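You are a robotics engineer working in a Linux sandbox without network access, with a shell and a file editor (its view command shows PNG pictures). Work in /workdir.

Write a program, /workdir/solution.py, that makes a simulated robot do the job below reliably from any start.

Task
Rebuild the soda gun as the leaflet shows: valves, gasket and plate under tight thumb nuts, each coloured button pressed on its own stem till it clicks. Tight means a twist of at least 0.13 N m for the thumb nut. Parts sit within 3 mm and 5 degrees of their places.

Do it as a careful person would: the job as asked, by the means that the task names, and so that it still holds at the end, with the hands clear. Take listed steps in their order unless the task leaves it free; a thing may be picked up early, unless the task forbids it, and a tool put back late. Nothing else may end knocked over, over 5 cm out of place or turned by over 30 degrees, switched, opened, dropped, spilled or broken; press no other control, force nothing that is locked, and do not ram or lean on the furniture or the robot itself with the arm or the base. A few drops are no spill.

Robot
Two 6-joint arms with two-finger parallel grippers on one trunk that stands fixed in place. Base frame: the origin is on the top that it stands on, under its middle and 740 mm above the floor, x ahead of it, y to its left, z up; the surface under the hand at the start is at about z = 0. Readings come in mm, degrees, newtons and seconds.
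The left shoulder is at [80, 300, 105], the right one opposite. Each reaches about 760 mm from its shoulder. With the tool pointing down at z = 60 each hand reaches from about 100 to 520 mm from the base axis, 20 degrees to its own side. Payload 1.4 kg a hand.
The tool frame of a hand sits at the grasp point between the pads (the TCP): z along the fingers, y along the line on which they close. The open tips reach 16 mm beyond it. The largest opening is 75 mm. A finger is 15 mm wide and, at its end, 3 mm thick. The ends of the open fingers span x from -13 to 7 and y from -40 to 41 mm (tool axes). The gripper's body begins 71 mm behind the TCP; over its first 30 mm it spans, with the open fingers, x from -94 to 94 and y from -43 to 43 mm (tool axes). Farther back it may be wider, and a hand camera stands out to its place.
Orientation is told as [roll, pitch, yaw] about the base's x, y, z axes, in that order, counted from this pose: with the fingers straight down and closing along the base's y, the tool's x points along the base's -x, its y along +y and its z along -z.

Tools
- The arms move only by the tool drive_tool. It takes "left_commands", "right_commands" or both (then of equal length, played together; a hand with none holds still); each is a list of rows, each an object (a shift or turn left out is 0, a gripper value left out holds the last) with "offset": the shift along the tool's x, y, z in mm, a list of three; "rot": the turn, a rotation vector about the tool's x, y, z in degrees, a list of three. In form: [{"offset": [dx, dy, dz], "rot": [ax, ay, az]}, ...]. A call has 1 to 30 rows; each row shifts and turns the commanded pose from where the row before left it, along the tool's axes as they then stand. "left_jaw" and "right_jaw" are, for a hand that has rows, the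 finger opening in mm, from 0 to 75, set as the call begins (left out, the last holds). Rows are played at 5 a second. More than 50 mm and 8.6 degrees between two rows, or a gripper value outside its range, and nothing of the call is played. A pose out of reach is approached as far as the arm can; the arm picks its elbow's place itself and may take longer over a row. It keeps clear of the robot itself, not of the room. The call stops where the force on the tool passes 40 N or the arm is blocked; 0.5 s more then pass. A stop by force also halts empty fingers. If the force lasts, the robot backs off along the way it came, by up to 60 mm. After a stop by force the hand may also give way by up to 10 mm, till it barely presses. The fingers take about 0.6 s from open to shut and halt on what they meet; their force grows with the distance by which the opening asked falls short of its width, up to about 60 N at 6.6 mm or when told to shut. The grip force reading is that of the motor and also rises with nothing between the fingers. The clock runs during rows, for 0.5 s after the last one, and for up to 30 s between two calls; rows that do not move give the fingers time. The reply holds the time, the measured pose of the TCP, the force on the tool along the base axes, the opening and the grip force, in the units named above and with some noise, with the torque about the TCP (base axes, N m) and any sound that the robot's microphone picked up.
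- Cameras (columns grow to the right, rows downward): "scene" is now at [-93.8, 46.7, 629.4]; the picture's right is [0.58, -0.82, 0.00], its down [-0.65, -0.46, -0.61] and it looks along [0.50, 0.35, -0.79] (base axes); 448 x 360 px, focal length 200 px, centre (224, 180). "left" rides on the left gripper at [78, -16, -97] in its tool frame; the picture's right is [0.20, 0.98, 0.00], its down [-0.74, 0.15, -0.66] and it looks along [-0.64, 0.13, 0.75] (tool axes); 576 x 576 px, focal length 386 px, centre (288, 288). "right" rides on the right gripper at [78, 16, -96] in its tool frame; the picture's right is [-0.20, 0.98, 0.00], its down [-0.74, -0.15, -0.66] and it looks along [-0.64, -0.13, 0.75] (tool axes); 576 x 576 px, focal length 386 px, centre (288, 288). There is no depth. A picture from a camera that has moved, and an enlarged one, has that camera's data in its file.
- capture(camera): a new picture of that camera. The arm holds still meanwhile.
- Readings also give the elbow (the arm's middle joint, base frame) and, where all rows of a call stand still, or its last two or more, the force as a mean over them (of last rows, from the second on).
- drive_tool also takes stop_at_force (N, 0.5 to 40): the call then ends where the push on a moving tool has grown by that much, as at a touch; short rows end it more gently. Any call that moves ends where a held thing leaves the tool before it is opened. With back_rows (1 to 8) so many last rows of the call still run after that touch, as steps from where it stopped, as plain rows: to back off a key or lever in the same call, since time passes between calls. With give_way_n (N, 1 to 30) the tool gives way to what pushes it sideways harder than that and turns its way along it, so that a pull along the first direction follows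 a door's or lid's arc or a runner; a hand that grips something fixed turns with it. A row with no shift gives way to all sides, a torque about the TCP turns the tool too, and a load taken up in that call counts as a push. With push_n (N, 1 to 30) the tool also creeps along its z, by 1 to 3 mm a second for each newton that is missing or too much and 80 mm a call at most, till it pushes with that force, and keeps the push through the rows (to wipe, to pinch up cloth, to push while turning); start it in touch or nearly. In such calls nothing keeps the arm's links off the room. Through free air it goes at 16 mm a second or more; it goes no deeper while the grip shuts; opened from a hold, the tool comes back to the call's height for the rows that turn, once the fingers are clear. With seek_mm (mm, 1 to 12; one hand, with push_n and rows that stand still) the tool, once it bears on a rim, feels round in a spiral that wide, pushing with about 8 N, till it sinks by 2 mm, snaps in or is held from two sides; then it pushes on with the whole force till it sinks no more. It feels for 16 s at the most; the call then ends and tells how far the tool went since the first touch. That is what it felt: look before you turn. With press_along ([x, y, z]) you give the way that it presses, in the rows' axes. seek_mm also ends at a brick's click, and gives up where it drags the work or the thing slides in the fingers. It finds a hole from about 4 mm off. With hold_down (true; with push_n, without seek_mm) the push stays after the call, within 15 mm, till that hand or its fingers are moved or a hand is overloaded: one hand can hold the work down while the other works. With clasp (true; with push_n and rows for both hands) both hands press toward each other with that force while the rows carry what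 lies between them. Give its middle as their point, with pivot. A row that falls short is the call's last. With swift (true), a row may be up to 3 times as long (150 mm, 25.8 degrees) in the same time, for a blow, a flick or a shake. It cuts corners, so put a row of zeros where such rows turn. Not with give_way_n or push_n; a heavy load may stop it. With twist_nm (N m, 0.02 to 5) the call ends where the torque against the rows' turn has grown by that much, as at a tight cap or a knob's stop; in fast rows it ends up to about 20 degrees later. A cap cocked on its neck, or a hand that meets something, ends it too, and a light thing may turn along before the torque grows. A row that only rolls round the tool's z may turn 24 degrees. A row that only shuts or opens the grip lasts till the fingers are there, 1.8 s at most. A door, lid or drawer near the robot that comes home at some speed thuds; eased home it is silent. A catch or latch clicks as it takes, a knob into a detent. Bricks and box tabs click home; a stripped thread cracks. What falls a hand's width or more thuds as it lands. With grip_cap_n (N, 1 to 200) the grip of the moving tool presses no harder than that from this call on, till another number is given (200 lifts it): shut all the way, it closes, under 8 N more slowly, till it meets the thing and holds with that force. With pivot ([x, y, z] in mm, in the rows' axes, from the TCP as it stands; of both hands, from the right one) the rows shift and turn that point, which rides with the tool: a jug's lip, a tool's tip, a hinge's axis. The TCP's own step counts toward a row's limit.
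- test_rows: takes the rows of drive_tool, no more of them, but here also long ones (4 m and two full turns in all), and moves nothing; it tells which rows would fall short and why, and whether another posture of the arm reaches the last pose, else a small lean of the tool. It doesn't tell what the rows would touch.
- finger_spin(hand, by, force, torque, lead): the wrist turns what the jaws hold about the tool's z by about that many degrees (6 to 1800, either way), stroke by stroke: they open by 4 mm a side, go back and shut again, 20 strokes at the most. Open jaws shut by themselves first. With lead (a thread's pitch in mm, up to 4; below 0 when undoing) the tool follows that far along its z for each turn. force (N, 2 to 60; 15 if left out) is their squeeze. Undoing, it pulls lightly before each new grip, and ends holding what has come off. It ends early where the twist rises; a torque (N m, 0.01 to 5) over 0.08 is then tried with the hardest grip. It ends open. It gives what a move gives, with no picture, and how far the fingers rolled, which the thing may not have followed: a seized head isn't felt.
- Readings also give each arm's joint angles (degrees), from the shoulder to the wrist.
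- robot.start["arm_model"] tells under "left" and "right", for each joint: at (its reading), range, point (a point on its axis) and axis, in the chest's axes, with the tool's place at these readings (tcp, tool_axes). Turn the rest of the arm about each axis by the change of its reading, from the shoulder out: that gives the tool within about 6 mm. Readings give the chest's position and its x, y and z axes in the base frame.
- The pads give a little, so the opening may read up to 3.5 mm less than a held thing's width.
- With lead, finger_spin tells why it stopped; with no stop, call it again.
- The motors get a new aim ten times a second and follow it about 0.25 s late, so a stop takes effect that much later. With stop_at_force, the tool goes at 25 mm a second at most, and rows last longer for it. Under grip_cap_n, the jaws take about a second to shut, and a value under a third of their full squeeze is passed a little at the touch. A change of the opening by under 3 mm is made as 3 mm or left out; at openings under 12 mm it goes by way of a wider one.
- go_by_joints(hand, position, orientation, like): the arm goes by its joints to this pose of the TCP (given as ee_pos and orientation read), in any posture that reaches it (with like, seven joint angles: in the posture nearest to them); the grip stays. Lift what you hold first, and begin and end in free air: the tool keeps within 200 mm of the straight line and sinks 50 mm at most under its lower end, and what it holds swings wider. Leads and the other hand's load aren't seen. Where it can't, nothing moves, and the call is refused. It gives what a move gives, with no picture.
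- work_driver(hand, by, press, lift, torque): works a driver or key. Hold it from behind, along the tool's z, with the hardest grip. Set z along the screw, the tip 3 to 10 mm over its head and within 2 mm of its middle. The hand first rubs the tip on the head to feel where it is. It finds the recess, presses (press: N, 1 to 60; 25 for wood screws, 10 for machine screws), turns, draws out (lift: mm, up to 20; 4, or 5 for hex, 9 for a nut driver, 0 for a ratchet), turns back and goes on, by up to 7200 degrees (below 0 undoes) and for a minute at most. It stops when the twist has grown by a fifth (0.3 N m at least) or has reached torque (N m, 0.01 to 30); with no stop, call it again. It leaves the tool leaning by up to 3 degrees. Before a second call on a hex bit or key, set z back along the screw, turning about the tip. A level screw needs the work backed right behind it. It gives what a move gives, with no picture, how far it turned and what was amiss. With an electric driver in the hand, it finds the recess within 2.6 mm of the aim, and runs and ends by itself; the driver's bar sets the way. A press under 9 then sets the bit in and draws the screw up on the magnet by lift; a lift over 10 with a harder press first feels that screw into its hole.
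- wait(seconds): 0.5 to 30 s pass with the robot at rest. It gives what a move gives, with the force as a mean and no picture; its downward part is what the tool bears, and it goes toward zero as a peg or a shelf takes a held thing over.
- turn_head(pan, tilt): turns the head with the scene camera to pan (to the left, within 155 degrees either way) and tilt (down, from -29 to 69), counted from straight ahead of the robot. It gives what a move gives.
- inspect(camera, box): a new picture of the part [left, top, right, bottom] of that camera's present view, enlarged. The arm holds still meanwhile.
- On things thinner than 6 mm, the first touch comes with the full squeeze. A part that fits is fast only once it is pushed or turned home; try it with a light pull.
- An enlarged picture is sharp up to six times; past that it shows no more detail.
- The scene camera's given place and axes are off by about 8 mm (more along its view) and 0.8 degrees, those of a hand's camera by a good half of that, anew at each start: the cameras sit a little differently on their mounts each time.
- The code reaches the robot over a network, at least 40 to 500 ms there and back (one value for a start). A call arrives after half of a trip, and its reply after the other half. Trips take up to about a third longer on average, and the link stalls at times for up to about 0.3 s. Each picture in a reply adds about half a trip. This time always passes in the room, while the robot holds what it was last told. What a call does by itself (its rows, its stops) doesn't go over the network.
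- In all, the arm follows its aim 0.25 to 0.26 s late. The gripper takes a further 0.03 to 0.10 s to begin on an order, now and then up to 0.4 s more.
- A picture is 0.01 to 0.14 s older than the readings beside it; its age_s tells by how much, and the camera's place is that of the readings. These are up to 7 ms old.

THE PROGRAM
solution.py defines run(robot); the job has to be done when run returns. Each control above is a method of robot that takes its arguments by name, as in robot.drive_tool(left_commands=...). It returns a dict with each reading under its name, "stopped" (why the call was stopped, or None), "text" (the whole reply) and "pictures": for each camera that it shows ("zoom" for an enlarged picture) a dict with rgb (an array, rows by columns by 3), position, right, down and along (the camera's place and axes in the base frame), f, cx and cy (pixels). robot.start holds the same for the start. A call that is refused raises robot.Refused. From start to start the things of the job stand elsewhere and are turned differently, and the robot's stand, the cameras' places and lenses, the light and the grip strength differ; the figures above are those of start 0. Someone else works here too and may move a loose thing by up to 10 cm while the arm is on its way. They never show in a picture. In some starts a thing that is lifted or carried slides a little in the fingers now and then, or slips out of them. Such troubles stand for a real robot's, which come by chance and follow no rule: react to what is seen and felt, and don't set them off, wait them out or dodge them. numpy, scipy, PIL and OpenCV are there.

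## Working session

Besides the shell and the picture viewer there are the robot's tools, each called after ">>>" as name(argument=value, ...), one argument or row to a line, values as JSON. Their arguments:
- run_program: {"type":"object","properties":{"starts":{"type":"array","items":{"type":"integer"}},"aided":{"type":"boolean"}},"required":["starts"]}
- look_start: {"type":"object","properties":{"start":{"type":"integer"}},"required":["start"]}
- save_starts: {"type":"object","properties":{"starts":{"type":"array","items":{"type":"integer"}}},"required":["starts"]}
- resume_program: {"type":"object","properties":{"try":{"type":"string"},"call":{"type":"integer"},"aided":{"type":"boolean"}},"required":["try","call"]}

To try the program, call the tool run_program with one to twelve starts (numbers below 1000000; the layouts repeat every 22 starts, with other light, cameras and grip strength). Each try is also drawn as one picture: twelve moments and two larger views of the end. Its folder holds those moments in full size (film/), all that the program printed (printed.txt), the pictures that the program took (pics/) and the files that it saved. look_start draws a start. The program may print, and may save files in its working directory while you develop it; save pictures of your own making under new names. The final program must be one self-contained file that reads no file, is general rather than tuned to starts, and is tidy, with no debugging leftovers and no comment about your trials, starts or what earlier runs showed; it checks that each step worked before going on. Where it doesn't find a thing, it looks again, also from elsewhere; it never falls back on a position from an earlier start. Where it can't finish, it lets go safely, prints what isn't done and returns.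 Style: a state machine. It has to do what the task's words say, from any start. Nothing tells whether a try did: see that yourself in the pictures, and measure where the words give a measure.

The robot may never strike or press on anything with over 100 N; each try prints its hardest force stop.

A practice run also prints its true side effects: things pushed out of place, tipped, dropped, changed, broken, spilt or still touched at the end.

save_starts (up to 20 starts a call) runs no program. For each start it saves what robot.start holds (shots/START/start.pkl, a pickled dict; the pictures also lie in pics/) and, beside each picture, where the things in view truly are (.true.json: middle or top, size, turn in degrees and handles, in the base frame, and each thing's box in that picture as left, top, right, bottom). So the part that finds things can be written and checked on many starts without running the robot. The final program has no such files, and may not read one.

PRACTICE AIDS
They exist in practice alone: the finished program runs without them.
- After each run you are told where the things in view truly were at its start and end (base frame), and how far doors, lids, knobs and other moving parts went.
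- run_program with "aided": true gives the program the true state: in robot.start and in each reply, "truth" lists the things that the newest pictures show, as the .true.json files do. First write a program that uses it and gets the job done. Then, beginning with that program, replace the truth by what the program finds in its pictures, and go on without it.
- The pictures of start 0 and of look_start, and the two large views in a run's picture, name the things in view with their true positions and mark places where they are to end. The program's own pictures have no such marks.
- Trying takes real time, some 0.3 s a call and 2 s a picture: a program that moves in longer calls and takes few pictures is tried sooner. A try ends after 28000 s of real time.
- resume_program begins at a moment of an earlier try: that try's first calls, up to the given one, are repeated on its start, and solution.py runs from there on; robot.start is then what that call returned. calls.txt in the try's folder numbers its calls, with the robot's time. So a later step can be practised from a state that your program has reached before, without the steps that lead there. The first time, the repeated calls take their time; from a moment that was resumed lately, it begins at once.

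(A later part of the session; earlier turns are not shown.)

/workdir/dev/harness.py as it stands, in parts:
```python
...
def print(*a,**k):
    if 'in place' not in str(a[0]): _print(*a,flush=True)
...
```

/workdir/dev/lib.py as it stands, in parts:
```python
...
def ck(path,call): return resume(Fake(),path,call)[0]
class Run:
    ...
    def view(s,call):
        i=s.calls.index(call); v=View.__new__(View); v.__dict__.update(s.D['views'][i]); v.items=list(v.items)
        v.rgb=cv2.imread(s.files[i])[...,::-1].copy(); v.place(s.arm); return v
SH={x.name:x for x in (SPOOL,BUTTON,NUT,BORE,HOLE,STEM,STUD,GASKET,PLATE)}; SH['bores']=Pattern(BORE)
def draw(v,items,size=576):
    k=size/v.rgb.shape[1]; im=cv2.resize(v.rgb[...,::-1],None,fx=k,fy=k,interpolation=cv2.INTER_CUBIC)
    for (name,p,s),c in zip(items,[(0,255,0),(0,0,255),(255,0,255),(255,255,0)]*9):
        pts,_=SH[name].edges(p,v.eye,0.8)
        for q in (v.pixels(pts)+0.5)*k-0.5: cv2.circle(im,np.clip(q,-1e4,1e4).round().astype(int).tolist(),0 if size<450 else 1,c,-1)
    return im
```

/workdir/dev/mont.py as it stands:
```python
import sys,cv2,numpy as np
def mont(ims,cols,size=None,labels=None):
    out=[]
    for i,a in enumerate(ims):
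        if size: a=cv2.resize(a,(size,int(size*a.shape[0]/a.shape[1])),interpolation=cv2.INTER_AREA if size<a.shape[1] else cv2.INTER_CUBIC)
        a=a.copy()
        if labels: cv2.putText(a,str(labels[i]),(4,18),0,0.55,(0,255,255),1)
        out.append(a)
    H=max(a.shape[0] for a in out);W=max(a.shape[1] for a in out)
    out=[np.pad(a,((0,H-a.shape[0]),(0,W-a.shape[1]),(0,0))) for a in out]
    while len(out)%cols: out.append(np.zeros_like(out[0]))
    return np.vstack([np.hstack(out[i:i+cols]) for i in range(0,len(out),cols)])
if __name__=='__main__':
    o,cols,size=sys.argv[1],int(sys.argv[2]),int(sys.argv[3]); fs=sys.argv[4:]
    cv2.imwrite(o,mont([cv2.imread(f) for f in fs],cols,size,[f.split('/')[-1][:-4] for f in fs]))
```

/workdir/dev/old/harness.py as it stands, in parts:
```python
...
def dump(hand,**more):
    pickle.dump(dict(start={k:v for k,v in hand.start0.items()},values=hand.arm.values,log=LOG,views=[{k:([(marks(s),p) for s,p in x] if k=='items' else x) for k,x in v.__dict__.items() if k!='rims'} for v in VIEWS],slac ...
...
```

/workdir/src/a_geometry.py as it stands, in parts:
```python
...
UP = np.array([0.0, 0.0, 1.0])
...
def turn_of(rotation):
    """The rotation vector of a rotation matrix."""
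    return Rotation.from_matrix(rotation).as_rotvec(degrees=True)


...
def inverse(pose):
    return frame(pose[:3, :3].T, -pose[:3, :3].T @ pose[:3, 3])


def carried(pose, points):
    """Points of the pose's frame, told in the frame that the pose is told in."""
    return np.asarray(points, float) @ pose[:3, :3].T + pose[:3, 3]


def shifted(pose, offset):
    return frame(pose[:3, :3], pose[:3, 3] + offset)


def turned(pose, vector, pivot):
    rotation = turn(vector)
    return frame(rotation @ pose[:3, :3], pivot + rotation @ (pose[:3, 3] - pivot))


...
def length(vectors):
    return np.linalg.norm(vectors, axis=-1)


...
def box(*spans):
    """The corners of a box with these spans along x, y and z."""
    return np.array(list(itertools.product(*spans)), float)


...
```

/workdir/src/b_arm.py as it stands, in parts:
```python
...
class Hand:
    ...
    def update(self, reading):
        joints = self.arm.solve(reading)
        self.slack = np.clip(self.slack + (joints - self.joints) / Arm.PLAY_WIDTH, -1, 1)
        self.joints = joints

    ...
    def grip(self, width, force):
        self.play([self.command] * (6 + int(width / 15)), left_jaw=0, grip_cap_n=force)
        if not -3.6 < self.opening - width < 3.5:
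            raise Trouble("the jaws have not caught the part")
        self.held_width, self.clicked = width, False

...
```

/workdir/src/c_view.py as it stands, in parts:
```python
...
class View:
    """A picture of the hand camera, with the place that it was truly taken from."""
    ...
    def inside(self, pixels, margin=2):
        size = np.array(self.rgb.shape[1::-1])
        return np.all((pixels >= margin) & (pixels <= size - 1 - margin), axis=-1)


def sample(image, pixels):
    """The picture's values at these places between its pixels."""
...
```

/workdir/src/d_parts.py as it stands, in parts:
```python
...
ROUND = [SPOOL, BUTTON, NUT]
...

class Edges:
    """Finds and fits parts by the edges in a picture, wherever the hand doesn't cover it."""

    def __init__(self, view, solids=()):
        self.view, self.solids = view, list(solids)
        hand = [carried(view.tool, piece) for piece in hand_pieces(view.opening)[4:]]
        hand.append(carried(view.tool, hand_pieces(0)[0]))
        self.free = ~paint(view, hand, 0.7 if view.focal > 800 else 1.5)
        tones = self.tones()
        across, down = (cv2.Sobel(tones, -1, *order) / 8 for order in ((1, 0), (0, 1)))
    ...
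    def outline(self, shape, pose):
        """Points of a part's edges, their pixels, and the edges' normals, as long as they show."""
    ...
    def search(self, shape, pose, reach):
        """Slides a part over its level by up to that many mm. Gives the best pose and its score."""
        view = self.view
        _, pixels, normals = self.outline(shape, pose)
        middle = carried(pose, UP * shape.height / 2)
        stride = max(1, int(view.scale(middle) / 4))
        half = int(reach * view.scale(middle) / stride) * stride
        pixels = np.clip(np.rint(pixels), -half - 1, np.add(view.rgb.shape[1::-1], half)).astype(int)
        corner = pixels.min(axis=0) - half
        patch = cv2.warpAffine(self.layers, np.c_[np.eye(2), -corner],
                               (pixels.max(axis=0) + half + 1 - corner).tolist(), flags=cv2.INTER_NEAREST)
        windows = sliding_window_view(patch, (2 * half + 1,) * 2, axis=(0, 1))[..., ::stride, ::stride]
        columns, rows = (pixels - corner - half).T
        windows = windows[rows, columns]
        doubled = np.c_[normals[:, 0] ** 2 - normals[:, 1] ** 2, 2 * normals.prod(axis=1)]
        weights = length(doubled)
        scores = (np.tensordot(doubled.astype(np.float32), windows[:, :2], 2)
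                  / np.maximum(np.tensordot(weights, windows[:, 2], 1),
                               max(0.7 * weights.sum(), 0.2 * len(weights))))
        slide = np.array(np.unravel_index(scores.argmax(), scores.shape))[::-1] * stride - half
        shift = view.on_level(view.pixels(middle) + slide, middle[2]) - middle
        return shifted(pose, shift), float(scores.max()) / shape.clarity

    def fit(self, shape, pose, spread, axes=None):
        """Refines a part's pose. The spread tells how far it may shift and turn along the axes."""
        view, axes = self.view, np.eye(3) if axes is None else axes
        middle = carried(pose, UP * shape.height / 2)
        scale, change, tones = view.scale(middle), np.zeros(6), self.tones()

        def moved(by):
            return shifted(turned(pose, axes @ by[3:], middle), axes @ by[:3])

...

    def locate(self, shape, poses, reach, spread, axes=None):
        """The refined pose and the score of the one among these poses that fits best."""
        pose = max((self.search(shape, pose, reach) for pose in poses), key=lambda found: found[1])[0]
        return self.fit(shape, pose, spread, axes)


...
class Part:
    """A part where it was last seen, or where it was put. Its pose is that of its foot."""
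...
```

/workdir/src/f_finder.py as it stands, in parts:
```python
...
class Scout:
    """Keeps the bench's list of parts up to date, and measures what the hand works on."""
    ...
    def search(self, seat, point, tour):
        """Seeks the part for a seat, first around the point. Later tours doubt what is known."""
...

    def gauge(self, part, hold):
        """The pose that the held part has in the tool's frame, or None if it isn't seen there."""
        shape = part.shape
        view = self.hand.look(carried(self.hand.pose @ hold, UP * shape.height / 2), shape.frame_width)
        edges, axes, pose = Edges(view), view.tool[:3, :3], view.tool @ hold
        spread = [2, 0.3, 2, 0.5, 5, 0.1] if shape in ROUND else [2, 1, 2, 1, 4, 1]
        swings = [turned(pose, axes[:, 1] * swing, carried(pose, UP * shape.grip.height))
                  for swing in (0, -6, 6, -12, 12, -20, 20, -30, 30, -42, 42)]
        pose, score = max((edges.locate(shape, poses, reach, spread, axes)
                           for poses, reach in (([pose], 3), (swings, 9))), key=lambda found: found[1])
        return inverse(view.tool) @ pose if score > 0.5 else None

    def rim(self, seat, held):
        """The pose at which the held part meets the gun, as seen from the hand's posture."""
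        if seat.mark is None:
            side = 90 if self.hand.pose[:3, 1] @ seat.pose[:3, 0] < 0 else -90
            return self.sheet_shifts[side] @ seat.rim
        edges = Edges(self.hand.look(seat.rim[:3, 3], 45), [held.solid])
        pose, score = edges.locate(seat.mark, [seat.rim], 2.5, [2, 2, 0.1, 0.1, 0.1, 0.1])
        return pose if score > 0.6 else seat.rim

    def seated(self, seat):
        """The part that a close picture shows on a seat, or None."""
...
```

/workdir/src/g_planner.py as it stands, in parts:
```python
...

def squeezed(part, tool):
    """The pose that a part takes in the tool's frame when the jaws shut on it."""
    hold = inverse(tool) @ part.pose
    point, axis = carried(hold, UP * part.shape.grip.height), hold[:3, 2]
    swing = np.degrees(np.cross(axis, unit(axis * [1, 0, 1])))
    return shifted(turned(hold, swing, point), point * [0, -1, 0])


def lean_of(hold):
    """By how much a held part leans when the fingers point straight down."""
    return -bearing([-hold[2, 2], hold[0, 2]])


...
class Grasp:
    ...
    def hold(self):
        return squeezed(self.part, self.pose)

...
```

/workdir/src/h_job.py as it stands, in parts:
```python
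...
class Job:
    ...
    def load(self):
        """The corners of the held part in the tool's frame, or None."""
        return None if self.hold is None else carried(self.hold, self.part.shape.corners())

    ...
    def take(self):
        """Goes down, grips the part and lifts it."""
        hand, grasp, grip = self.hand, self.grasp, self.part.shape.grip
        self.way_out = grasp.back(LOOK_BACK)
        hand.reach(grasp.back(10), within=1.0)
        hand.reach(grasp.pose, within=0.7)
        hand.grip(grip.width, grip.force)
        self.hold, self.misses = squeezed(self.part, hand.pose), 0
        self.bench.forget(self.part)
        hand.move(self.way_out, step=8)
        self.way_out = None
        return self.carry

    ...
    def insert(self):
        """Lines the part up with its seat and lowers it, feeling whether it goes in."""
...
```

View /workdir/out/a.png

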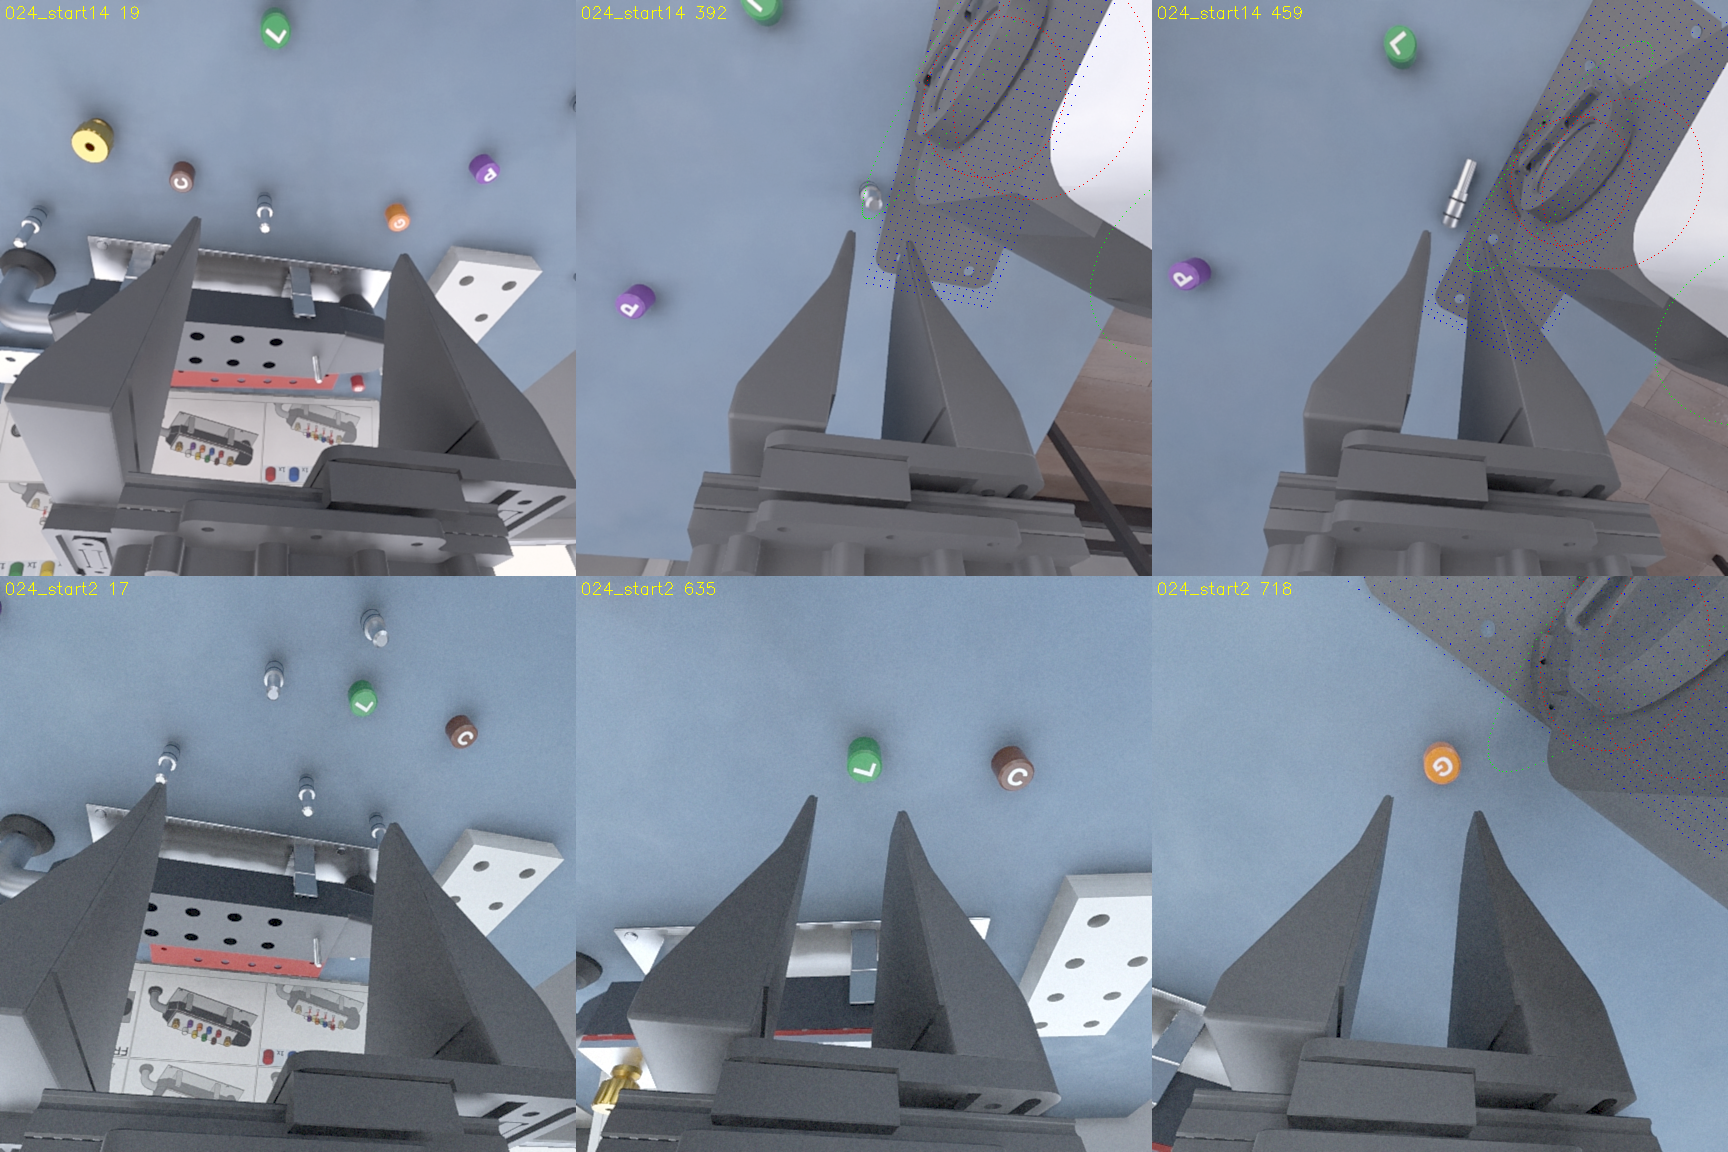

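```bash
cd /workdir; python3 - <<'E'
import re,glob,collections
import numpy as np
S=collections.defaultdict(list)
for f in sorted(glob.glob('runs/024_*/trace.txt')):
    k=0
    for line in open(f):
        m=re.search(r'\[down \[([^\]]*)\] od (-?\d+) F\[([^\]]*)\]\] CHECK:\d+ \[seated@\d+ ([\d.]+) (\[[^\]]*\]|NONE)',line)
        if m:
            kind='valve' if k<8 else 'gasket' if k==8 else 'plate' if k==9 else 'nut' if k<12 else 'button'
            if m[5]!='NONE':
                S[kind].append([float(x) for x in m[1].split()]+[float(m[2]),float(m[4])]+[float(x) for x in m[5][1:-1].split()]); k+=1
np.set_printoptions(precision=1,suppress=True,linewidth=200)
for k,v in S.items():
    v=np.array(v); print(k,len(v)); print(np.percentile(v,[0,5,50,95,100],axis=0))
E
grep -n '' runs/024_start10/trace.txt | sed -n '2,40p' | cut -c1-520 | grep -v 'seated@[0-9]* 1\.' | head -14
```

```text
valve 83
[[-0.6 -1.  -1.8  8.   1.2 -0.8 -0.8 -0.7]
 [ 0.  -0.6 -1.5  9.   1.2 -0.4 -0.6 -0.3]
 [ 1.   0.  -0.7 10.   1.4  0.6  0.1  0. ]
 [ 1.9  0.6  0.5 12.   1.4  1.5  0.7  0.8]
 [ 2.7  1.   2.3 13.   1.4  1.8  1.   1.2]]
gasket 8
[[-0.1 -0.7 -1.1 10.   0.9 -0.6 -0.2  0.1]
 [-0.  -0.6 -0.9 10.   0.9 -0.5 -0.1  0.1]
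 [ 0.5  0.   0.4 12.   1.  -0.3  0.3  0.4]
 [ 1.8  0.5  2.9 14.6  1.   0.7  1.   1.3]
 [ 1.8  0.6  4.  16.   1.   0.9  1.1  1.5]]
plate 8
[[ 0.4 -0.3 -0.9 10.   0.8 -0.6 -1.  -0.1]
 [ 0.4 -0.3 -0.8 10.   0.8 -0.5 -0.8 -0.1]
 [ 0.8  0.  -0.  11.   0.9 -0.  -0.1  0.2]
 [ 1.7  0.8  3.2 14.3  1.   0.4  0.9  0.4]
 [ 1.7  1.   4.3 15.   1.   0.6  0.9  0.4]]
nut 16
[[ 0.3 -0.7 -1.1  9.   0.9 -0.7 -0.5 -0.3]
 [ 0.5 -0.6 -1.1  9.   0.9 -0.6 -0.4 -0.1]
 [ 0.9  0.1 -0.7 10.   1.  -0.2  0.1  0.1]
 [ 1.6  0.6 -0.2 11.   1.   0.1  0.6  0.5]
 [ 1.7  0.7 -0.1 11.   1.   0.2  0.7  0.6]]
button 63
[[ 0.2 -0.6 -2.1  8.   0.8 -0.9 -0.7 -0.6]
 [ 0.4 -0.5 -1.9 10.   0.8 -0.4 -0.5 -0.5]
 [ 1.   0.  -1.3 14.   0.9  0.1  0.  -0.1]
 [ 1.8  0.8 -0.8 16.   1.   0.5  0.4  0.1]
 [ 1.9  1.1 -0.1 17.   1.1  0.6  1.   0.3]]
2:  gasket [484. 332.  13.] 1.00; plate [470. 124.  14.] 1.00; thumb nut [301. 365.  10.] 0.94; red button [307.  64.   7.] 0.94 col -10/8; purple button [309. 120.   7.] 0.95 col -13/15; orange button [242. 123.   7.] 0.99 col -10/15; brown button [134.  67.   7.] 0.90 col -9/10; green button [231. 186.   7.] 0.92 col -13/41; yellow button [174. 156.   7.] 0.98 col -13/17; blue button [235. 224.   7.] 0.96 col -14/23; valve [289. 310.  18.] 0.99; thumb nut [189. 370.  10.] 0.89; valve [181. 522.  18.] 0.97; white 
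5:  CHOOSE:118 APPROACH:118 [grasp y0 p0 r0 a0 o19] AIM:120 [confirm@122 1.30 [181. 524.  19.] [0.7 1.4 0. ] t0] TAKE:122 CARRY:129 GAUGE:131 [gauge@132 0.64 [ 0.3 -0.9 -2.4] lean -0.2->-19.4] CARRY:132 GAUGE:134 [gauge@135 0.61 [-1.3  0.1  2.6] lean -19.4->-19.0] INSERT:135 [rim@136 1.07 [-0.7  0.4  0. ]] ** the valve has not gone in
6:  RECOVER:141 [down [ 0.1  1.4 11.2] od 23 F[2.7, -4.9, 12.7]] CARRY:143 GAUGE:145 [gauge@146 0.69 [ 3.4 -0.2  1.1] lean -19.0->-12.4] CARRY:146 GAUGE:148 [gauge@149 0.68 [-19.3  -3.3  -4.6] lean -12.4->-35.6] CARRY:149 GAUGE:152 [gauge@153 1.07 [-6.5 -3.6  8.3] lean -35.6->-36.4] CARRY:153 GAUGE:156 [gauge@157 1.14 [-4.   1.1  6.5] lean -36.4->-36.3] CARRY:157 GAUGE:159 [gauge@160 1.13 [-2.5  0.7  5.9] lean -36.3->-35.9] CARRY:160 GAUGE:162 [gauge@163 1.14 [-3.   0.8  4.9] lean -35.9->-35.7] CARRY:163 GAUGE:165 
7:  RECOVER:204
12:  CHOOSE:321
13:  SEARCH:321 [ident@324 [414. 444.   5.] 0.72->0.25 -] [ident@325 [519. 424.   5.] 0.69->0.33 -] [ident@326 [342. 234.  84.] 0.64->0.38 -] [ident@327 [342. 256.  84.] 0.63->0.37 -] [ident@328 [339. 181.   8.] 0.63->0.70 -] [ident@329 [442.  74.   5.] 0.61->0.39 -] [ident@330 [359. 144.   5.] 0.58->0.63 -] [ident@333 [489. 101.  21.] 0.57->0.42 -] [ident@337 [354. 283.  84.] 0.63->0.48 -] [ident@338 [468. 369.  33.] 0.58->0.39 -] [ident@341 [444. 479.  23.] 0.68->0.40 -] [ident@342 [491.  74.  21.] 0.58->0.29 -] 
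14:  CHOOSE:362 APPROACH:362 [grasp y-90 p32 r0 a0 sl o19] AIM:364 [confirm@366 1.02 [234.  22.   5.] [ 0.4 -0.6  0. ] t90] TAKE:366 CARRY:373 GAUGE:376 [gauge@377 0.10 NONE] PUT_ASIDE:377 ** there is no place to put the valve down
15:  RECOVER:377 CARRY:377 GAUGE:379 [gauge@380 0.14 NONE] PUT_ASIDE:380 ** there is no place to put the valve down
16:  RECOVER:380 CARRY:380 GAUGE:382 [gauge@383 0.11 NONE] PUT_ASIDE:383 ** there is no place to put the valve down
17:  RECOVER:383 CARRY:384 GAUGE:386 [gauge@387 0.24 NONE] PUT_ASIDE:387 ** there is no place to put the valve down
18:  RECOVER:387 CARRY:388 GAUGE:390 [gauge@391 0.41 NONE] PUT_ASIDE:391 ** there is no place to put the valve down
19:  RECOVER:391 CARRY:392 GAUGE:394 [gauge@395 0.09 NONE] PUT_ASIDE:395 ** there is no place to put the valve down
20:  RECOVER:395 CARRY:396 GAUGE:398 [gauge@399 0.33 NONE] PUT_ASIDE:399 ** there is no place to put the valve down
21:  RECOVER:399 CARRY:400 GAUGE:402 [gauge@403 0.17 NONE] PUT_ASIDE:403 ** there is no place to put the valve down
```

```bash
cd /workdir; python3 - <<'E'
p='src/d_parts.py'; s=open(p).read()
old=s[s.index('        windows = windows[rows, columns]\n'):s.index('        slide = np.array(np.unravel_index')]
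new='''        scores = agreement(windows[rows, columns], normals) / shape.clarity
'''
s=s.replace(old,new)
s=s.replace('''        return shifted(pose, shift), float(scores.max()) / shape.clarity
''','''        return shifted(pose, shift), float(scores.max())

    def try_shifts(self, shape, pose, shifts):
        """The best of the poses that these shifts lead to, and its score."""
        points, _, normals = self.outline(shape, pose)
        pixels = self.view.pixels(points[:, None] + shifts)
        layers = sample(self.layers, pixels) * self.view.inside(pixels)[..., None]
        scores = agreement(layers.swapaxes(1, 2), normals) / shape.clarity
        return shifted(pose, shifts[scores.argmax()]), float(scores.max())
''')
s=s.replace('''class Edges:
''','''def agreement(layers, normals):
    """How well the picture's edges agree with these normals, for each trial of the last axes."""
    doubled = np.c_[normals[:, 0] ** 2 - normals[:, 1] ** 2, 2 * normals.prod(axis=1)]
    weights = length(doubled)
    return (np.tensordot(doubled.astype(np.float32), layers[:, :2], 2)
            / np.maximum(np.tensordot(weights, layers[:, 2], 1),
                         max(0.7 * weights.sum(), 0.2 * len(weights))))


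def best_of(findings):
    return max(findings, key=lambda finding: finding[1])


class Edges:
''')
s=s.replace('''        pose = max((self.search(shape, pose, reach) for pose in poses), key=lambda found: found[1])[0]
        return self.fit(shape, pose, spread, axes)''','''        return self.fit(shape, best_of(self.search(shape, pose, reach) for pose in poses)[0], spread)''')
s=s.replace("def locate(self, shape, poses, reach, spread, axes=None):","def locate(self, shape, poses, reach, spread):")
open(p,'w').write(s)
E
cat > dev/t17.py <<'E'
import sys,re; sys.path.insert(0,'/workdir/dev')
from lib import *
np.set_printoptions(precision=1,suppress=True,linewidth=220)
G=[]
for name in sorted(os.listdir('runs')):
    if not name.startswith(tuple(sys.argv[1:])) or not os.path.exists('runs/%s/trace.txt'%name): continue
    R=Run(name)
    for m in re.finditer(r'TAKE:\d+ (?:\[![^\]]*\] )*CARRY:(\d+) GAUGE:\d+ \[gauge@(\d+) ',open('runs/%s/trace.txt'%name).read()):
        job=ck(name,int(m[1])); v=R.view(int(m[2])); v.items=[]; v.truth=None
        G.append((name,int(m[2]),job.part.shape.name,job.hold,v.__dict__))
pickle.dump(G,open('out/gauges.pkl','wb')); print(len(G))
E
OMP_NUM_THREADS=1 python3 dev/t17.py 024
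cat > dev/t18.py <<'E'
import sys,re,collections; sys.path.insert(0,'/workdir/dev')
from lib import *
np.set_printoptions(precision=2,suppress=True,linewidth=220)
def both(view,shape,hold):
    edges, axes, pose = Edges(view), view.tool[:3, :3], view.tool @ hold
    spread = [2, 0.3, 2, 0.5, 5, 0.1] if shape in ROUND else [2, 1, 2, 1, 4, 1]
    def fitted(swings, reach, depths):
        shifts = box(np.arange(-reach, reach, 0.3), np.linspace(-0.5, 0.5, 5), depths) @ axes.T
        poses = [turned(pose, axes[:, 1] * swing, carried(pose, UP * shape.grip.height)) for swing in swings]
        return edges.fit(shape, best_of(edges.try_shifts(shape, p, shifts) for p in poses)[0], spread, axes)
    return [(inverse(view.tool)@p,s) for p,s in (fitted((-3,0,3),3,[0]),fitted(range(-44,45,4),5,(-3,0,3,6,9)))]
if __name__=='__main__':
  S=collections.defaultdict(list); t0=time.time()
  for name,call,sh,hold,d in pickle.load(open('out/gauges.pkl','rb')):
    v=View.__new__(View); v.__dict__.update(d); shape=SH[sh]
    (a,sa),(b,sb)=both(v,shape,hold)
    row=[sa,*(a-hold)[:3,3],lean_of(a)-lean_of(hold),sb-sa,*(b-a)[:3,3],lean_of(b)-lean_of(a)]
    S[sh].append(row)
    if sa<0.62 or sb-sa>0.08 or abs(row[1])>2.5: print(name,call,sh,'lean %.0f'%lean_of(hold),np.array(row))
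  for k,v in S.items(): print(k,len(v)); print(np.percentile(v,[0,5,50,95,100],axis=0))
  print(time.time()-t0)
E
OMP_NUM_THREADS=1 python3 dev/t18.py
```

```text
182
024_start1 746 button lean -8 [ 0.62  0.2   0.48 -0.27  2.6   0.01 -0.36  0.02  0.25 -0.54]
024_start14 85 valve lean -0 [  0.65   0.17  -0.58  -1.21   0.09   0.14  -5.02   0.98   9.56 -15.82]
024_start6 141 valve lean 0 [ 0.73 -1.79 -0.17 -2.78 -3.85  0.19  0.14  0.02  0.07  3.79]
024_start7 552 button lean 0 [ 0.6  -0.15  0.4   1.66  6.14 -0.01 -0.16 -0.06  0.31  0.53]
024_start8 537 button lean -0 [ 0.59 -0.67 -0.25  0.08  0.23  0.01 -0.04  0.03  0.07  0.02]
valve 86
[[  0.63  -1.79  -0.65  -2.78  -3.85  -0.03  -5.02  -0.2   -1.87 -16.59]
 [  0.66  -0.92  -0.61  -1.53  -0.07  -0.01  -1.17  -0.08  -0.92  -0.54]
 [  0.88  -0.04  -0.32  -0.6    0.39   0.    -0.     0.     0.     0.01]
 [  1.24   1.17  -0.12   0.4    1.3    0.04   0.46   0.27   2.48   0.62]
 [  1.34   1.7   -0.09   0.62   1.56   0.19   1.04   0.98   9.56   3.79]]
gasket 8
[[ 1.26 -0.72 -0.42 -2.55 -0.09 -0.   -0.   -0.01 -0.03 -0.  ]
 [ 1.28 -0.57 -0.4  -1.69 -0.08 -0.   -0.   -0.01 -0.02 -0.  ]
 [ 1.34 -0.09 -0.28  0.32 -0.01  0.    0.   -0.   -0.01  0.  ]
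 [ 1.35  0.72 -0.2   0.84  0.14  0.    0.02  0.    0.01  0.02]
 [ 1.36  0.77 -0.19  0.98  0.15  0.    0.02  0.    0.01  0.03]]
plate 8
[[ 1.25 -1.39 -0.43 -0.36 -0.09 -0.   -0.01 -0.   -0.01 -0.01]
 [ 1.26 -1.39 -0.4  -0.34 -0.07 -0.   -0.   -0.   -0.01 -0.01]
 [ 1.31 -0.5  -0.26  0.17  0.04 -0.    0.    0.   -0.    0.  ]
 [ 1.33  0.77 -0.21  1.    0.18  0.    0.01  0.    0.    0.01]
 [ 1.34  0.86 -0.2   1.08  0.19  0.    0.01  0.    0.    0.01]]
thumb nut 16
[[ 0.87 -1.41 -0.43 -0.88 -0.18 -0.01 -0.02 -0.01 -0.02 -0.02]
 [ 0.94 -1.11 -0.4  -0.43 -0.13 -0.   -0.01 -0.01 -0.01 -0.01]
 [ 1.   -0.46 -0.26  0.15  0.14 -0.   -0.    0.    0.   -0.  ]
 [ 1.03  0.24 -0.15  0.9   0.33  0.    0.01  0.01  0.02  0.01]
 [ 1.04  0.46 -0.13  1.22  0.42  0.    0.01  0.02  0.02  0.02]]
button 64
[[ 0.59 -1.47 -0.42 -1.26 -0.26 -0.01 -0.37 -0.06 -0.08 -0.54]
 [ 0.62 -1.28 -0.39 -0.44 -0.06 -0.   -0.23 -0.01 -0.04 -0.02]
 [ 0.75 -0.58 -0.2   0.39  0.23  0.   -0.01  0.    0.01  0.01]
 [ 0.83  0.03 -0.08  1.16  0.55  0.01  0.03  0.11  0.34  0.08]
 [ 0.86  0.27  0.48  1.66  6.14  0.02  0.05  0.19  0.56  0.53]]
90.55555844306946
```

```bash
cd /workdir; python3 - <<'E'
p='src/f_finder.py'; s=open(p).read()
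old=s[s.index('    def gauge(self, part, hold):'):s.index('    def rim(self, seat, held):')]
new='''    def gauge(self, part, hold, trust):
        """The pose that the held part has in the tool's frame, or None if it isn't seen there.

        A pose far from the one expected has to beat that one's score by the trust.
        """
        shape = part.shape
        view = self.hand.look(carried(self.hand.pose @ hold, UP * shape.height / 2), shape.frame_width)
        edges, axes = Edges(view), view.tool[:3, :3]
        pose = view.tool @ squeezed(shape, hold)
        spread = [2, 0.3, 2, 0.5, 5, 0.1] if shape in ROUND else [2, 1, 2, 1, 4, 1]

        def fitted(swings, reach, slides):
            shifts = box(np.arange(-reach, reach, 0.3), np.linspace(-0.5, 0.5, 5), slides) @ axes.T
            poses = [turned(pose, axes[:, 1] * swing, carried(pose, UP * shape.grip.height)) for swing in swings]
            return edges.fit(shape, best_of(edges.try_shifts(shape, p, shifts) for p in poses)[0], spread, axes)

        near = best_of(fitted([swing], 3, [0]) for swing in (0, -4, 4))
        far = fitted(range(-44, 45, 4), 5, (-3, 0, 3, 6, 9))
        pose, score = far if far[1] > near[1] + trust else near
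        return inverse(view.tool) @ pose if score > 0.5 else None

'''
s=s.replace(old,new); open(p,'w').write(s)
p='src/g_planner.py'; s=open(p).read()
s=s.replace('''def squeezed(part, tool):
    """The pose that a part takes in the tool's frame when the jaws shut on it."""
    hold = inverse(tool) @ part.pose
    point, axis = carried(hold, UP * part.shape.grip.height), hold[:3, 2]''','''def squeezed(shape, hold):
    """The pose in the tool's frame that the shut jaws bring a part to."""
    point, axis = carried(hold, UP * shape.grip.height), hold[:3, 2]''')
s=s.replace("return squeezed(self.part, self.pose)","return squeezed(self.part.shape, inverse(self.pose) @ self.part.pose)")
open(p,'w').write(s)
p='src/h_job.py'; s=open(p).read()
s=s.replace("squeezed(self.part, hand.pose), 0","replace(grasp, pose=hand.pose).hold, 0")
s=s.replace("self.hold, self.misses = replace(grasp, pose=hand.pose).hold, 0","self.hold, self.misses = squeezed(self.part.shape, inverse(hand.pose) @ self.part.pose), 0")
open(p,'w').write(s)
E
cat > dev/t18.py <<'E'
import sys,re,collections; sys.path.insert(0,'/workdir/dev')
from lib import *
np.set_printoptions(precision=1,suppress=True,linewidth=220)
class H:
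    def look(s,*a): return s.v
sc=Scout.__new__(Scout); sc.hand=H(); G=Scout.gauge.__closure__
gauge=[c.cell_contents for c in G if callable(c.cell_contents) and c.cell_contents.__name__=='gauge'][0]
S=collections.defaultdict(list); t0=time.time(); k0=int(sys.argv[1])
for name,call,sh,hold,d in pickle.load(open('out/gauges.pkl','rb'))[k0::6]:
    v=View.__new__(View); v.__dict__.update(d); shape=SH[sh]; sc.hand.v=v; sc.hand.pose=v.tool; part=Part(shape,None)
    ref=gauge(sc,part,hold,0.25); g=carried(ref,UP*shape.grip.height)
    for lab,h in (('z3',shifted(ref,-3*UP)),('z7',shifted(ref,-7*UP)),('x4',shifted(ref,[4,0,0])),('s8',turned(ref,[0,8,0],g)),('s-20',turned(ref,[0,-20,0],g))):
        for trust in (0.25,0.03):
            r=gauge(sc,part,h,trust)
            S[sh,lab,trust].append([99,99,99] if r is None else [(r-ref)[0,3],(r-ref)[2,3],lean_of(r)-lean_of(ref)])
for k in sorted(S):
    v=np.abs(S[k]); print(k,len(v),'med',np.median(v,0),'max',v.max(0),'bad',int(((v[:,0]>1)|(v[:,2]>4)).sum()))
print(time.time()-t0)
E
(OMP_NUM_THREADS=1 python3 dev/t18.py 0 > out/g0.txt &  OMP_NUM_THREADS=1 python3 dev/t18.py 3 > out/g1.txt; wait); cat out/g0.txt | grep -v 'gasket\|plate'; grep 'valve\|gasket\|plate' out/g1.txt
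```

```text
('button', 's-20', 0.03) 12 med [0. 0. 0.] max [0.3 0.2 0.5] bad 0
('button', 's-20', 0.25) 12 med [0. 0. 0.] max [99. 99. 99.] bad 1
('button', 's8', 0.03) 12 med [0.  0.1 0. ] max [0.3 0.2 0.5] bad 0
('button', 's8', 0.25) 12 med [0.  0.1 0. ] max [1.  1.1 2.5] bad 0
('button', 'x4', 0.03) 12 med [0. 0. 0.] max [0.4 0.3 0.5] bad 0
('button', 'x4', 0.25) 12 med [0. 0. 0.] max [99. 99. 99.] bad 3
('button', 'z3', 0.03) 12 med [0.1 0.2 0. ] max [0.3 0.9 0.9] bad 0
('button', 'z3', 0.25) 12 med [0.1 0.2 0. ] max [0.3 0.9 0.9] bad 0
('button', 'z7', 0.03) 12 med [0.1 0.1 0. ] max [0.9 0.8 0.9] bad 0
('button', 'z7', 0.25) 12 med [0.1 0.1 0. ] max [0.9 0.8 0.9] bad 0
('thumb nut', 's-20', 0.03) 2 med [0. 0. 0.] max [0.  0.  0.1] bad 0
('thumb nut', 's-20', 0.25) 2 med [3.2 1.  5.6] max [ 6.3  1.9 11.2] bad 1
('thumb nut', 's8', 0.03) 2 med [0. 0. 0.] max [0.  0.  0.1] bad 0
('thumb nut', 's8', 0.25) 2 med [1.2 0.9 1.4] max [2.4 1.7 2.7] bad 1
('thumb nut', 'x4', 0.03) 2 med [0. 0. 0.] max [0.  0.  0.1] bad 0
('thumb nut', 'x4', 0.25) 2 med [1.2 0.9 1.4] max [2.4 1.7 2.8] bad 1
('thumb nut', 'z3', 0.03) 2 med [0.1 0.1 0.1] max [0.1 0.1 0.1] bad 0
('thumb nut', 'z3', 0.25) 2 med [0.1 0.1 0.1] max [0.1 0.1 0.1] bad 0
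('thumb nut', 'z7', 0.03) 2 med [0.  0.1 0. ] max [0.1 0.1 0.1] bad 0
('thumb nut', 'z7', 0.25) 2 med [0.  0.1 0. ] max [0.1 0.1 0.1] bad 0
('valve', 's-20', 0.03) 15 med [0.1 0.2 0.1] max [0.6 1.1 0.9] bad 0
('valve', 's-20', 0.25) 15 med [0.1 0.2 0.1] max [0.6 1.1 0.9] bad 0
('valve', 's8', 0.03) 15 med [0.1 0.2 0.1] max [0.5 1.  0.9] bad 0
('valve', 's8', 0.25) 15 med [0.4 0.5 0.9] max [99. 99. 99.] bad 5
('valve', 'x4', 0.03) 15 med [0.1 0.2 0.1] max [0.4 0.8 0.8] bad 0
('valve', 'x4', 0.25) 15 med [0.2 0.3 3.9] max [0.9 1.8 5.7] bad 7
('valve', 'z3', 0.03) 15 med [0.5 1.1 0.4] max [1.  2.  0.7] bad 0
('valve', 'z3', 0.25) 15 med [0.5 1.1 0.4] max [1.  2.  0.7] bad 0
('valve', 'z7', 0.03) 15 med [0.3 0.4 0.2] max [0.9 1.6 0.9] bad 0
('valve', 'z7', 0.25) 15 med [0.3 0.6 0.3] max [2.6 3.9 2.4] bad 2
191.7851676940918
('gasket', 's-20', 0.03) 2 med [0. 0. 0.] max [0. 0. 0.] bad 0
('gasket', 's-20', 0.25) 2 med [0. 0. 0.] max [0. 0. 0.] bad 0
('gasket', 's8', 0.03) 2 med [0.1 0.5 0.7] max [0.1 0.6 0.7] bad 0
('gasket', 's8', 0.25) 2 med [0.1 0.5 0.7] max [0.1 0.6 0.7] bad 0
('gasket', 'x4', 0.03) 2 med [0. 0. 0.] max [0. 0. 0.] bad 0
('gasket', 'x4', 0.25) 2 med [0. 0. 0.] max [0. 0. 0.] bad 0
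('gasket', 'z3', 0.03) 2 med [0. 0. 0.] max [0. 0. 0.] bad 0
('gasket', 'z3', 0.25) 2 med [0. 0. 0.] max [0. 0. 0.] bad 0
('gasket', 'z7', 0.03) 2 med [0. 0. 0.] max [0. 0. 0.] bad 0
('gasket', 'z7', 0.25) 2 med [0. 0. 0.] max [0. 0. 0.] bad 0
('plate', 's-20', 0.03) 1 med [0. 0. 0.] max [0. 0. 0.] bad 0
('plate', 's-20', 0.25) 1 med [0. 0. 0.] max [0. 0. 0.] bad 0
('plate', 's8', 0.03) 1 med [0. 0. 0.] max [0. 0. 0.] bad 0
('plate', 's8', 0.25) 1 med [0. 0. 0.] max [0. 0. 0.] bad 0
('plate', 'x4', 0.03) 1 med [0. 0. 0.] max [0. 0. 0.] bad 0
('plate', 'x4', 0.25) 1 med [0. 0. 0.] max [0. 0. 0.] bad 0
('plate', 'z3', 0.03) 1 med [0.2 0.3 0.2] max [0.2 0.3 0.2] bad 0
('plate', 'z3', 0.25) 1 med [0.2 0.3 0.2] max [0.2 0.3 0.2] bad 0
('plate', 'z7', 0.03) 1 med [0. 0. 0.] max [0. 0. 0.] bad 0
('plate', 'z7', 0.25) 1 med [0. 0. 0.] max [0. 0. 0.] bad 0
('valve', 's-20', 0.03) 14 med [0.2 0.3 0.1] max [0.4 0.9 0.3] bad 0
('valve', 's-20', 0.25) 14 med [0.2 0.3 0.1] max [0.4 0.9 0.3] bad 0
('valve', 's8', 0.03) 14 med [0.1 0.2 0.1] max [0.4 0.9 0.7] bad 0
('valve', 's8', 0.25) 14 med [0.7 0.6 1.7] max [2.9 2.5 8.6] bad 4
('valve', 'x4', 0.03) 14 med [0.1 0.3 0.1] max [0.4 0.8 0.3] bad 0
('valve', 'x4', 0.25) 14 med [0.2 0.3 2.1] max [0.6 1.5 4.3] bad 5
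('valve', 'z3', 0.03) 14 med [0.7 1.4 0.5] max [1.4 2.8 1. ] bad 1
('valve', 'z3', 0.25) 14 med [0.7 1.4 0.5] max [1.4 2.8 1. ] bad 1
('valve', 'z7', 0.03) 14 med [0.3 0.5 0.1] max [0.7 1.4 0.5] bad 0
('valve', 'z7', 0.25) 14 med [0.4 0.8 0.2] max [2.8 4.5 3.8] bad 3
```

```bash
cd /workdir; python3 - <<'E'
p='src/f_finder.py'; s=open(p).read()
old=s[s.index('        near = best_of(fitted([swing], 3, [0])'):s.index('    def rim(self, seat, held):')]
new='''        def credit(found):
            change = inverse(pose) @ found[0]
            return found[1] - trust * (length(turn_of(change[:3, :3])) + length(carried(change, grip) - grip))

        found, score = max([fitted([swing], 3, [0]) for swing in (0, -4, 4)]
                           + [fitted(range(-44, 45, 4), 5, (-3, 0, 3, 6, 9))], key=credit)
        return inverse(view.tool) @ found if score > 0.5 else None

'''
s=s.replace(old,new)
s=s.replace('''        A pose far from the one expected has to beat that one's score by the trust.
        """
        shape = part.shape
''','''        The trust is what each mm and degree away from the expected pose takes off a score.
        """
        shape, grip = part.shape, UP * part.shape.grip.height
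''').replace("axes[:, 1] * swing, carried(pose, UP * shape.grip.height)) for swing in swings]","axes[:, 1] * swing, carried(pose, grip)) for swing in swings]")
open(p,'w').write(s)
E
sed -i 's/ref=gauge(sc,part,hold,0.25)/ref=gauge(sc,part,hold,0.01)/; s/for trust in (0.25,0.03)/for trust in (0.01,)/; s/\[k0::6\]/[k0::4]/' dev/t18.py
(OMP_NUM_THREADS=1 python3 dev/t18.py 0 > out/g0.txt &  OMP_NUM_THREADS=1 python3 dev/t18.py 3 > out/g1.txt; wait); cat out/g0.txt out/g1.txt | grep -v 'gasket\|plate'
```

```text
('button', 's-20', 0.01) 16 med [0.  0.1 0. ] max [0.1 0.2 0. ] bad 0
('button', 's8', 0.01) 16 med [0.  0.1 0. ] max [0.1 0.2 0.1] bad 0
('button', 'x4', 0.01) 16 med [0. 0. 0.] max [0.2 0.3 0.1] bad 0
('button', 'z3', 0.01) 16 med [0.  0.1 0. ] max [0.3 0.5 0.2] bad 0
('button', 'z7', 0.01) 16 med [0.1 0.1 0. ] max [0.2 0.3 0.1] bad 0
('valve', 's-20', 0.01) 22 med [0.2 0.3 0.1] max [ 5.1  9.1 15.8] bad 2
('valve', 's8', 0.01) 22 med [0.1 0.3 0.1] max [1.1 1.1 5.6] bad 1
('valve', 'x4', 0.01) 22 med [0.1 0.2 0.1] max [0.3 0.7 4.1] bad 1
('valve', 'z3', 0.01) 22 med [0.5 0.9 0.3] max [1.  1.8 0.7] bad 0
('valve', 'z7', 0.01) 22 med [0.3 0.5 0.1] max [0.9 1.5 0.5] bad 0
171.31148409843445
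('button', 's-20', 0.01) 16 med [0.  0.1 0. ] max [0.1 0.2 0.4] bad 0
('button', 's8', 0.01) 16 med [0. 0. 0.] max [0.2 0.3 3. ] bad 0
('button', 'x4', 0.01) 16 med [0. 0. 0.] max [0.2 0.3 0.5] bad 0
('button', 'z3', 0.01) 16 med [0.1 0.1 0. ] max [0.3 0.4 0.4] bad 0
('button', 'z7', 0.01) 16 med [0.1 0.1 0. ] max [0.3 0.4 0.5] bad 0
('thumb nut', 's-20', 0.01) 1 med [0. 0. 0.] max [0. 0. 0.] bad 0
('thumb nut', 's8', 0.01) 1 med [0. 0. 0.] max [0. 0. 0.] bad 0
('thumb nut', 'x4', 0.01) 1 med [0. 0. 0.] max [0. 0. 0.] bad 0
('thumb nut', 'z3', 0.01) 1 med [0.  0.1 0. ] max [0.  0.1 0. ] bad 0
('thumb nut', 'z7', 0.01) 1 med [0. 0. 0.] max [0. 0. 0.] bad 0
('valve', 's-20', 0.01) 21 med [0.2 0.3 0.1] max [0.9 1.6 0.6] bad 0
('valve', 's8', 0.01) 21 med [0.2 0.3 0.1] max [0.9 1.6 1.1] bad 0
('valve', 'x4', 0.01) 21 med [0.2 0.3 0.1] max [0.9 1.7 0.9] bad 0
('valve', 'z3', 0.01) 21 med [0.4 0.8 0.3] max [0.9 1.9 0.8] bad 0
('valve', 'z7', 0.01) 21 med [0.3 0.6 0.2] max [1.1 2.1 0.8] bad 1
164.82902812957764
```

```bash
cd /workdir; cat > dev/t19.py <<'E'
import sys,re,collections; sys.path.insert(0,'/workdir/dev')
from lib import *
class H:
    def look(s,*a): return s.v
sc=Scout.__new__(Scout); sc.hand=H()
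R=Run('024_start10'); ims=[];labs=[]
for c in (366,377,391):
    v=R.view(c); v.items=[]
    if c>370:
        job=ck('024_start10',373); sc.hand.v=v; sc.hand.pose=v.tool; VIEWS.append({'items':v.items})
        h=sc.gauge(job.part,job.hold,0.01); print(NOTES[-1], 'cam dir',v.camera[:3,2],'eye',v.eye,'tool z',v.tool[:3,2], 'hold',job.hold[:3,3])
    ims.append(draw(v,sorted(v.items,key=lambda i:-i[2])[:1],500)); labs.append(str(c))
cv2.imwrite('out/a.png',mont(ims,3,None,labs))
E
OMP_NUM_THREADS=1 python3 dev/t19.py
```

```text
Traceback (most recent call last):
  File "/workdir/dev/t19.py", line 11, in <module>
    h=sc.gauge(job.part,job.hold,0.01); print(NOTES[-1], 'cam dir',v.camera[:3,2],'eye',v.eye,'tool z',v.tool[:3,2], 'hold',job.hold[:3,3])
  File "/workdir/dev/harness.py", line 31, in g
    r=f(self,*a,**k); NOTES.append(tell(self,r,*a)); return r
                                   ~~~~^^^^^^^^^^^
TypeError: <lambda>() takes 4 positional arguments but 5 were given
```

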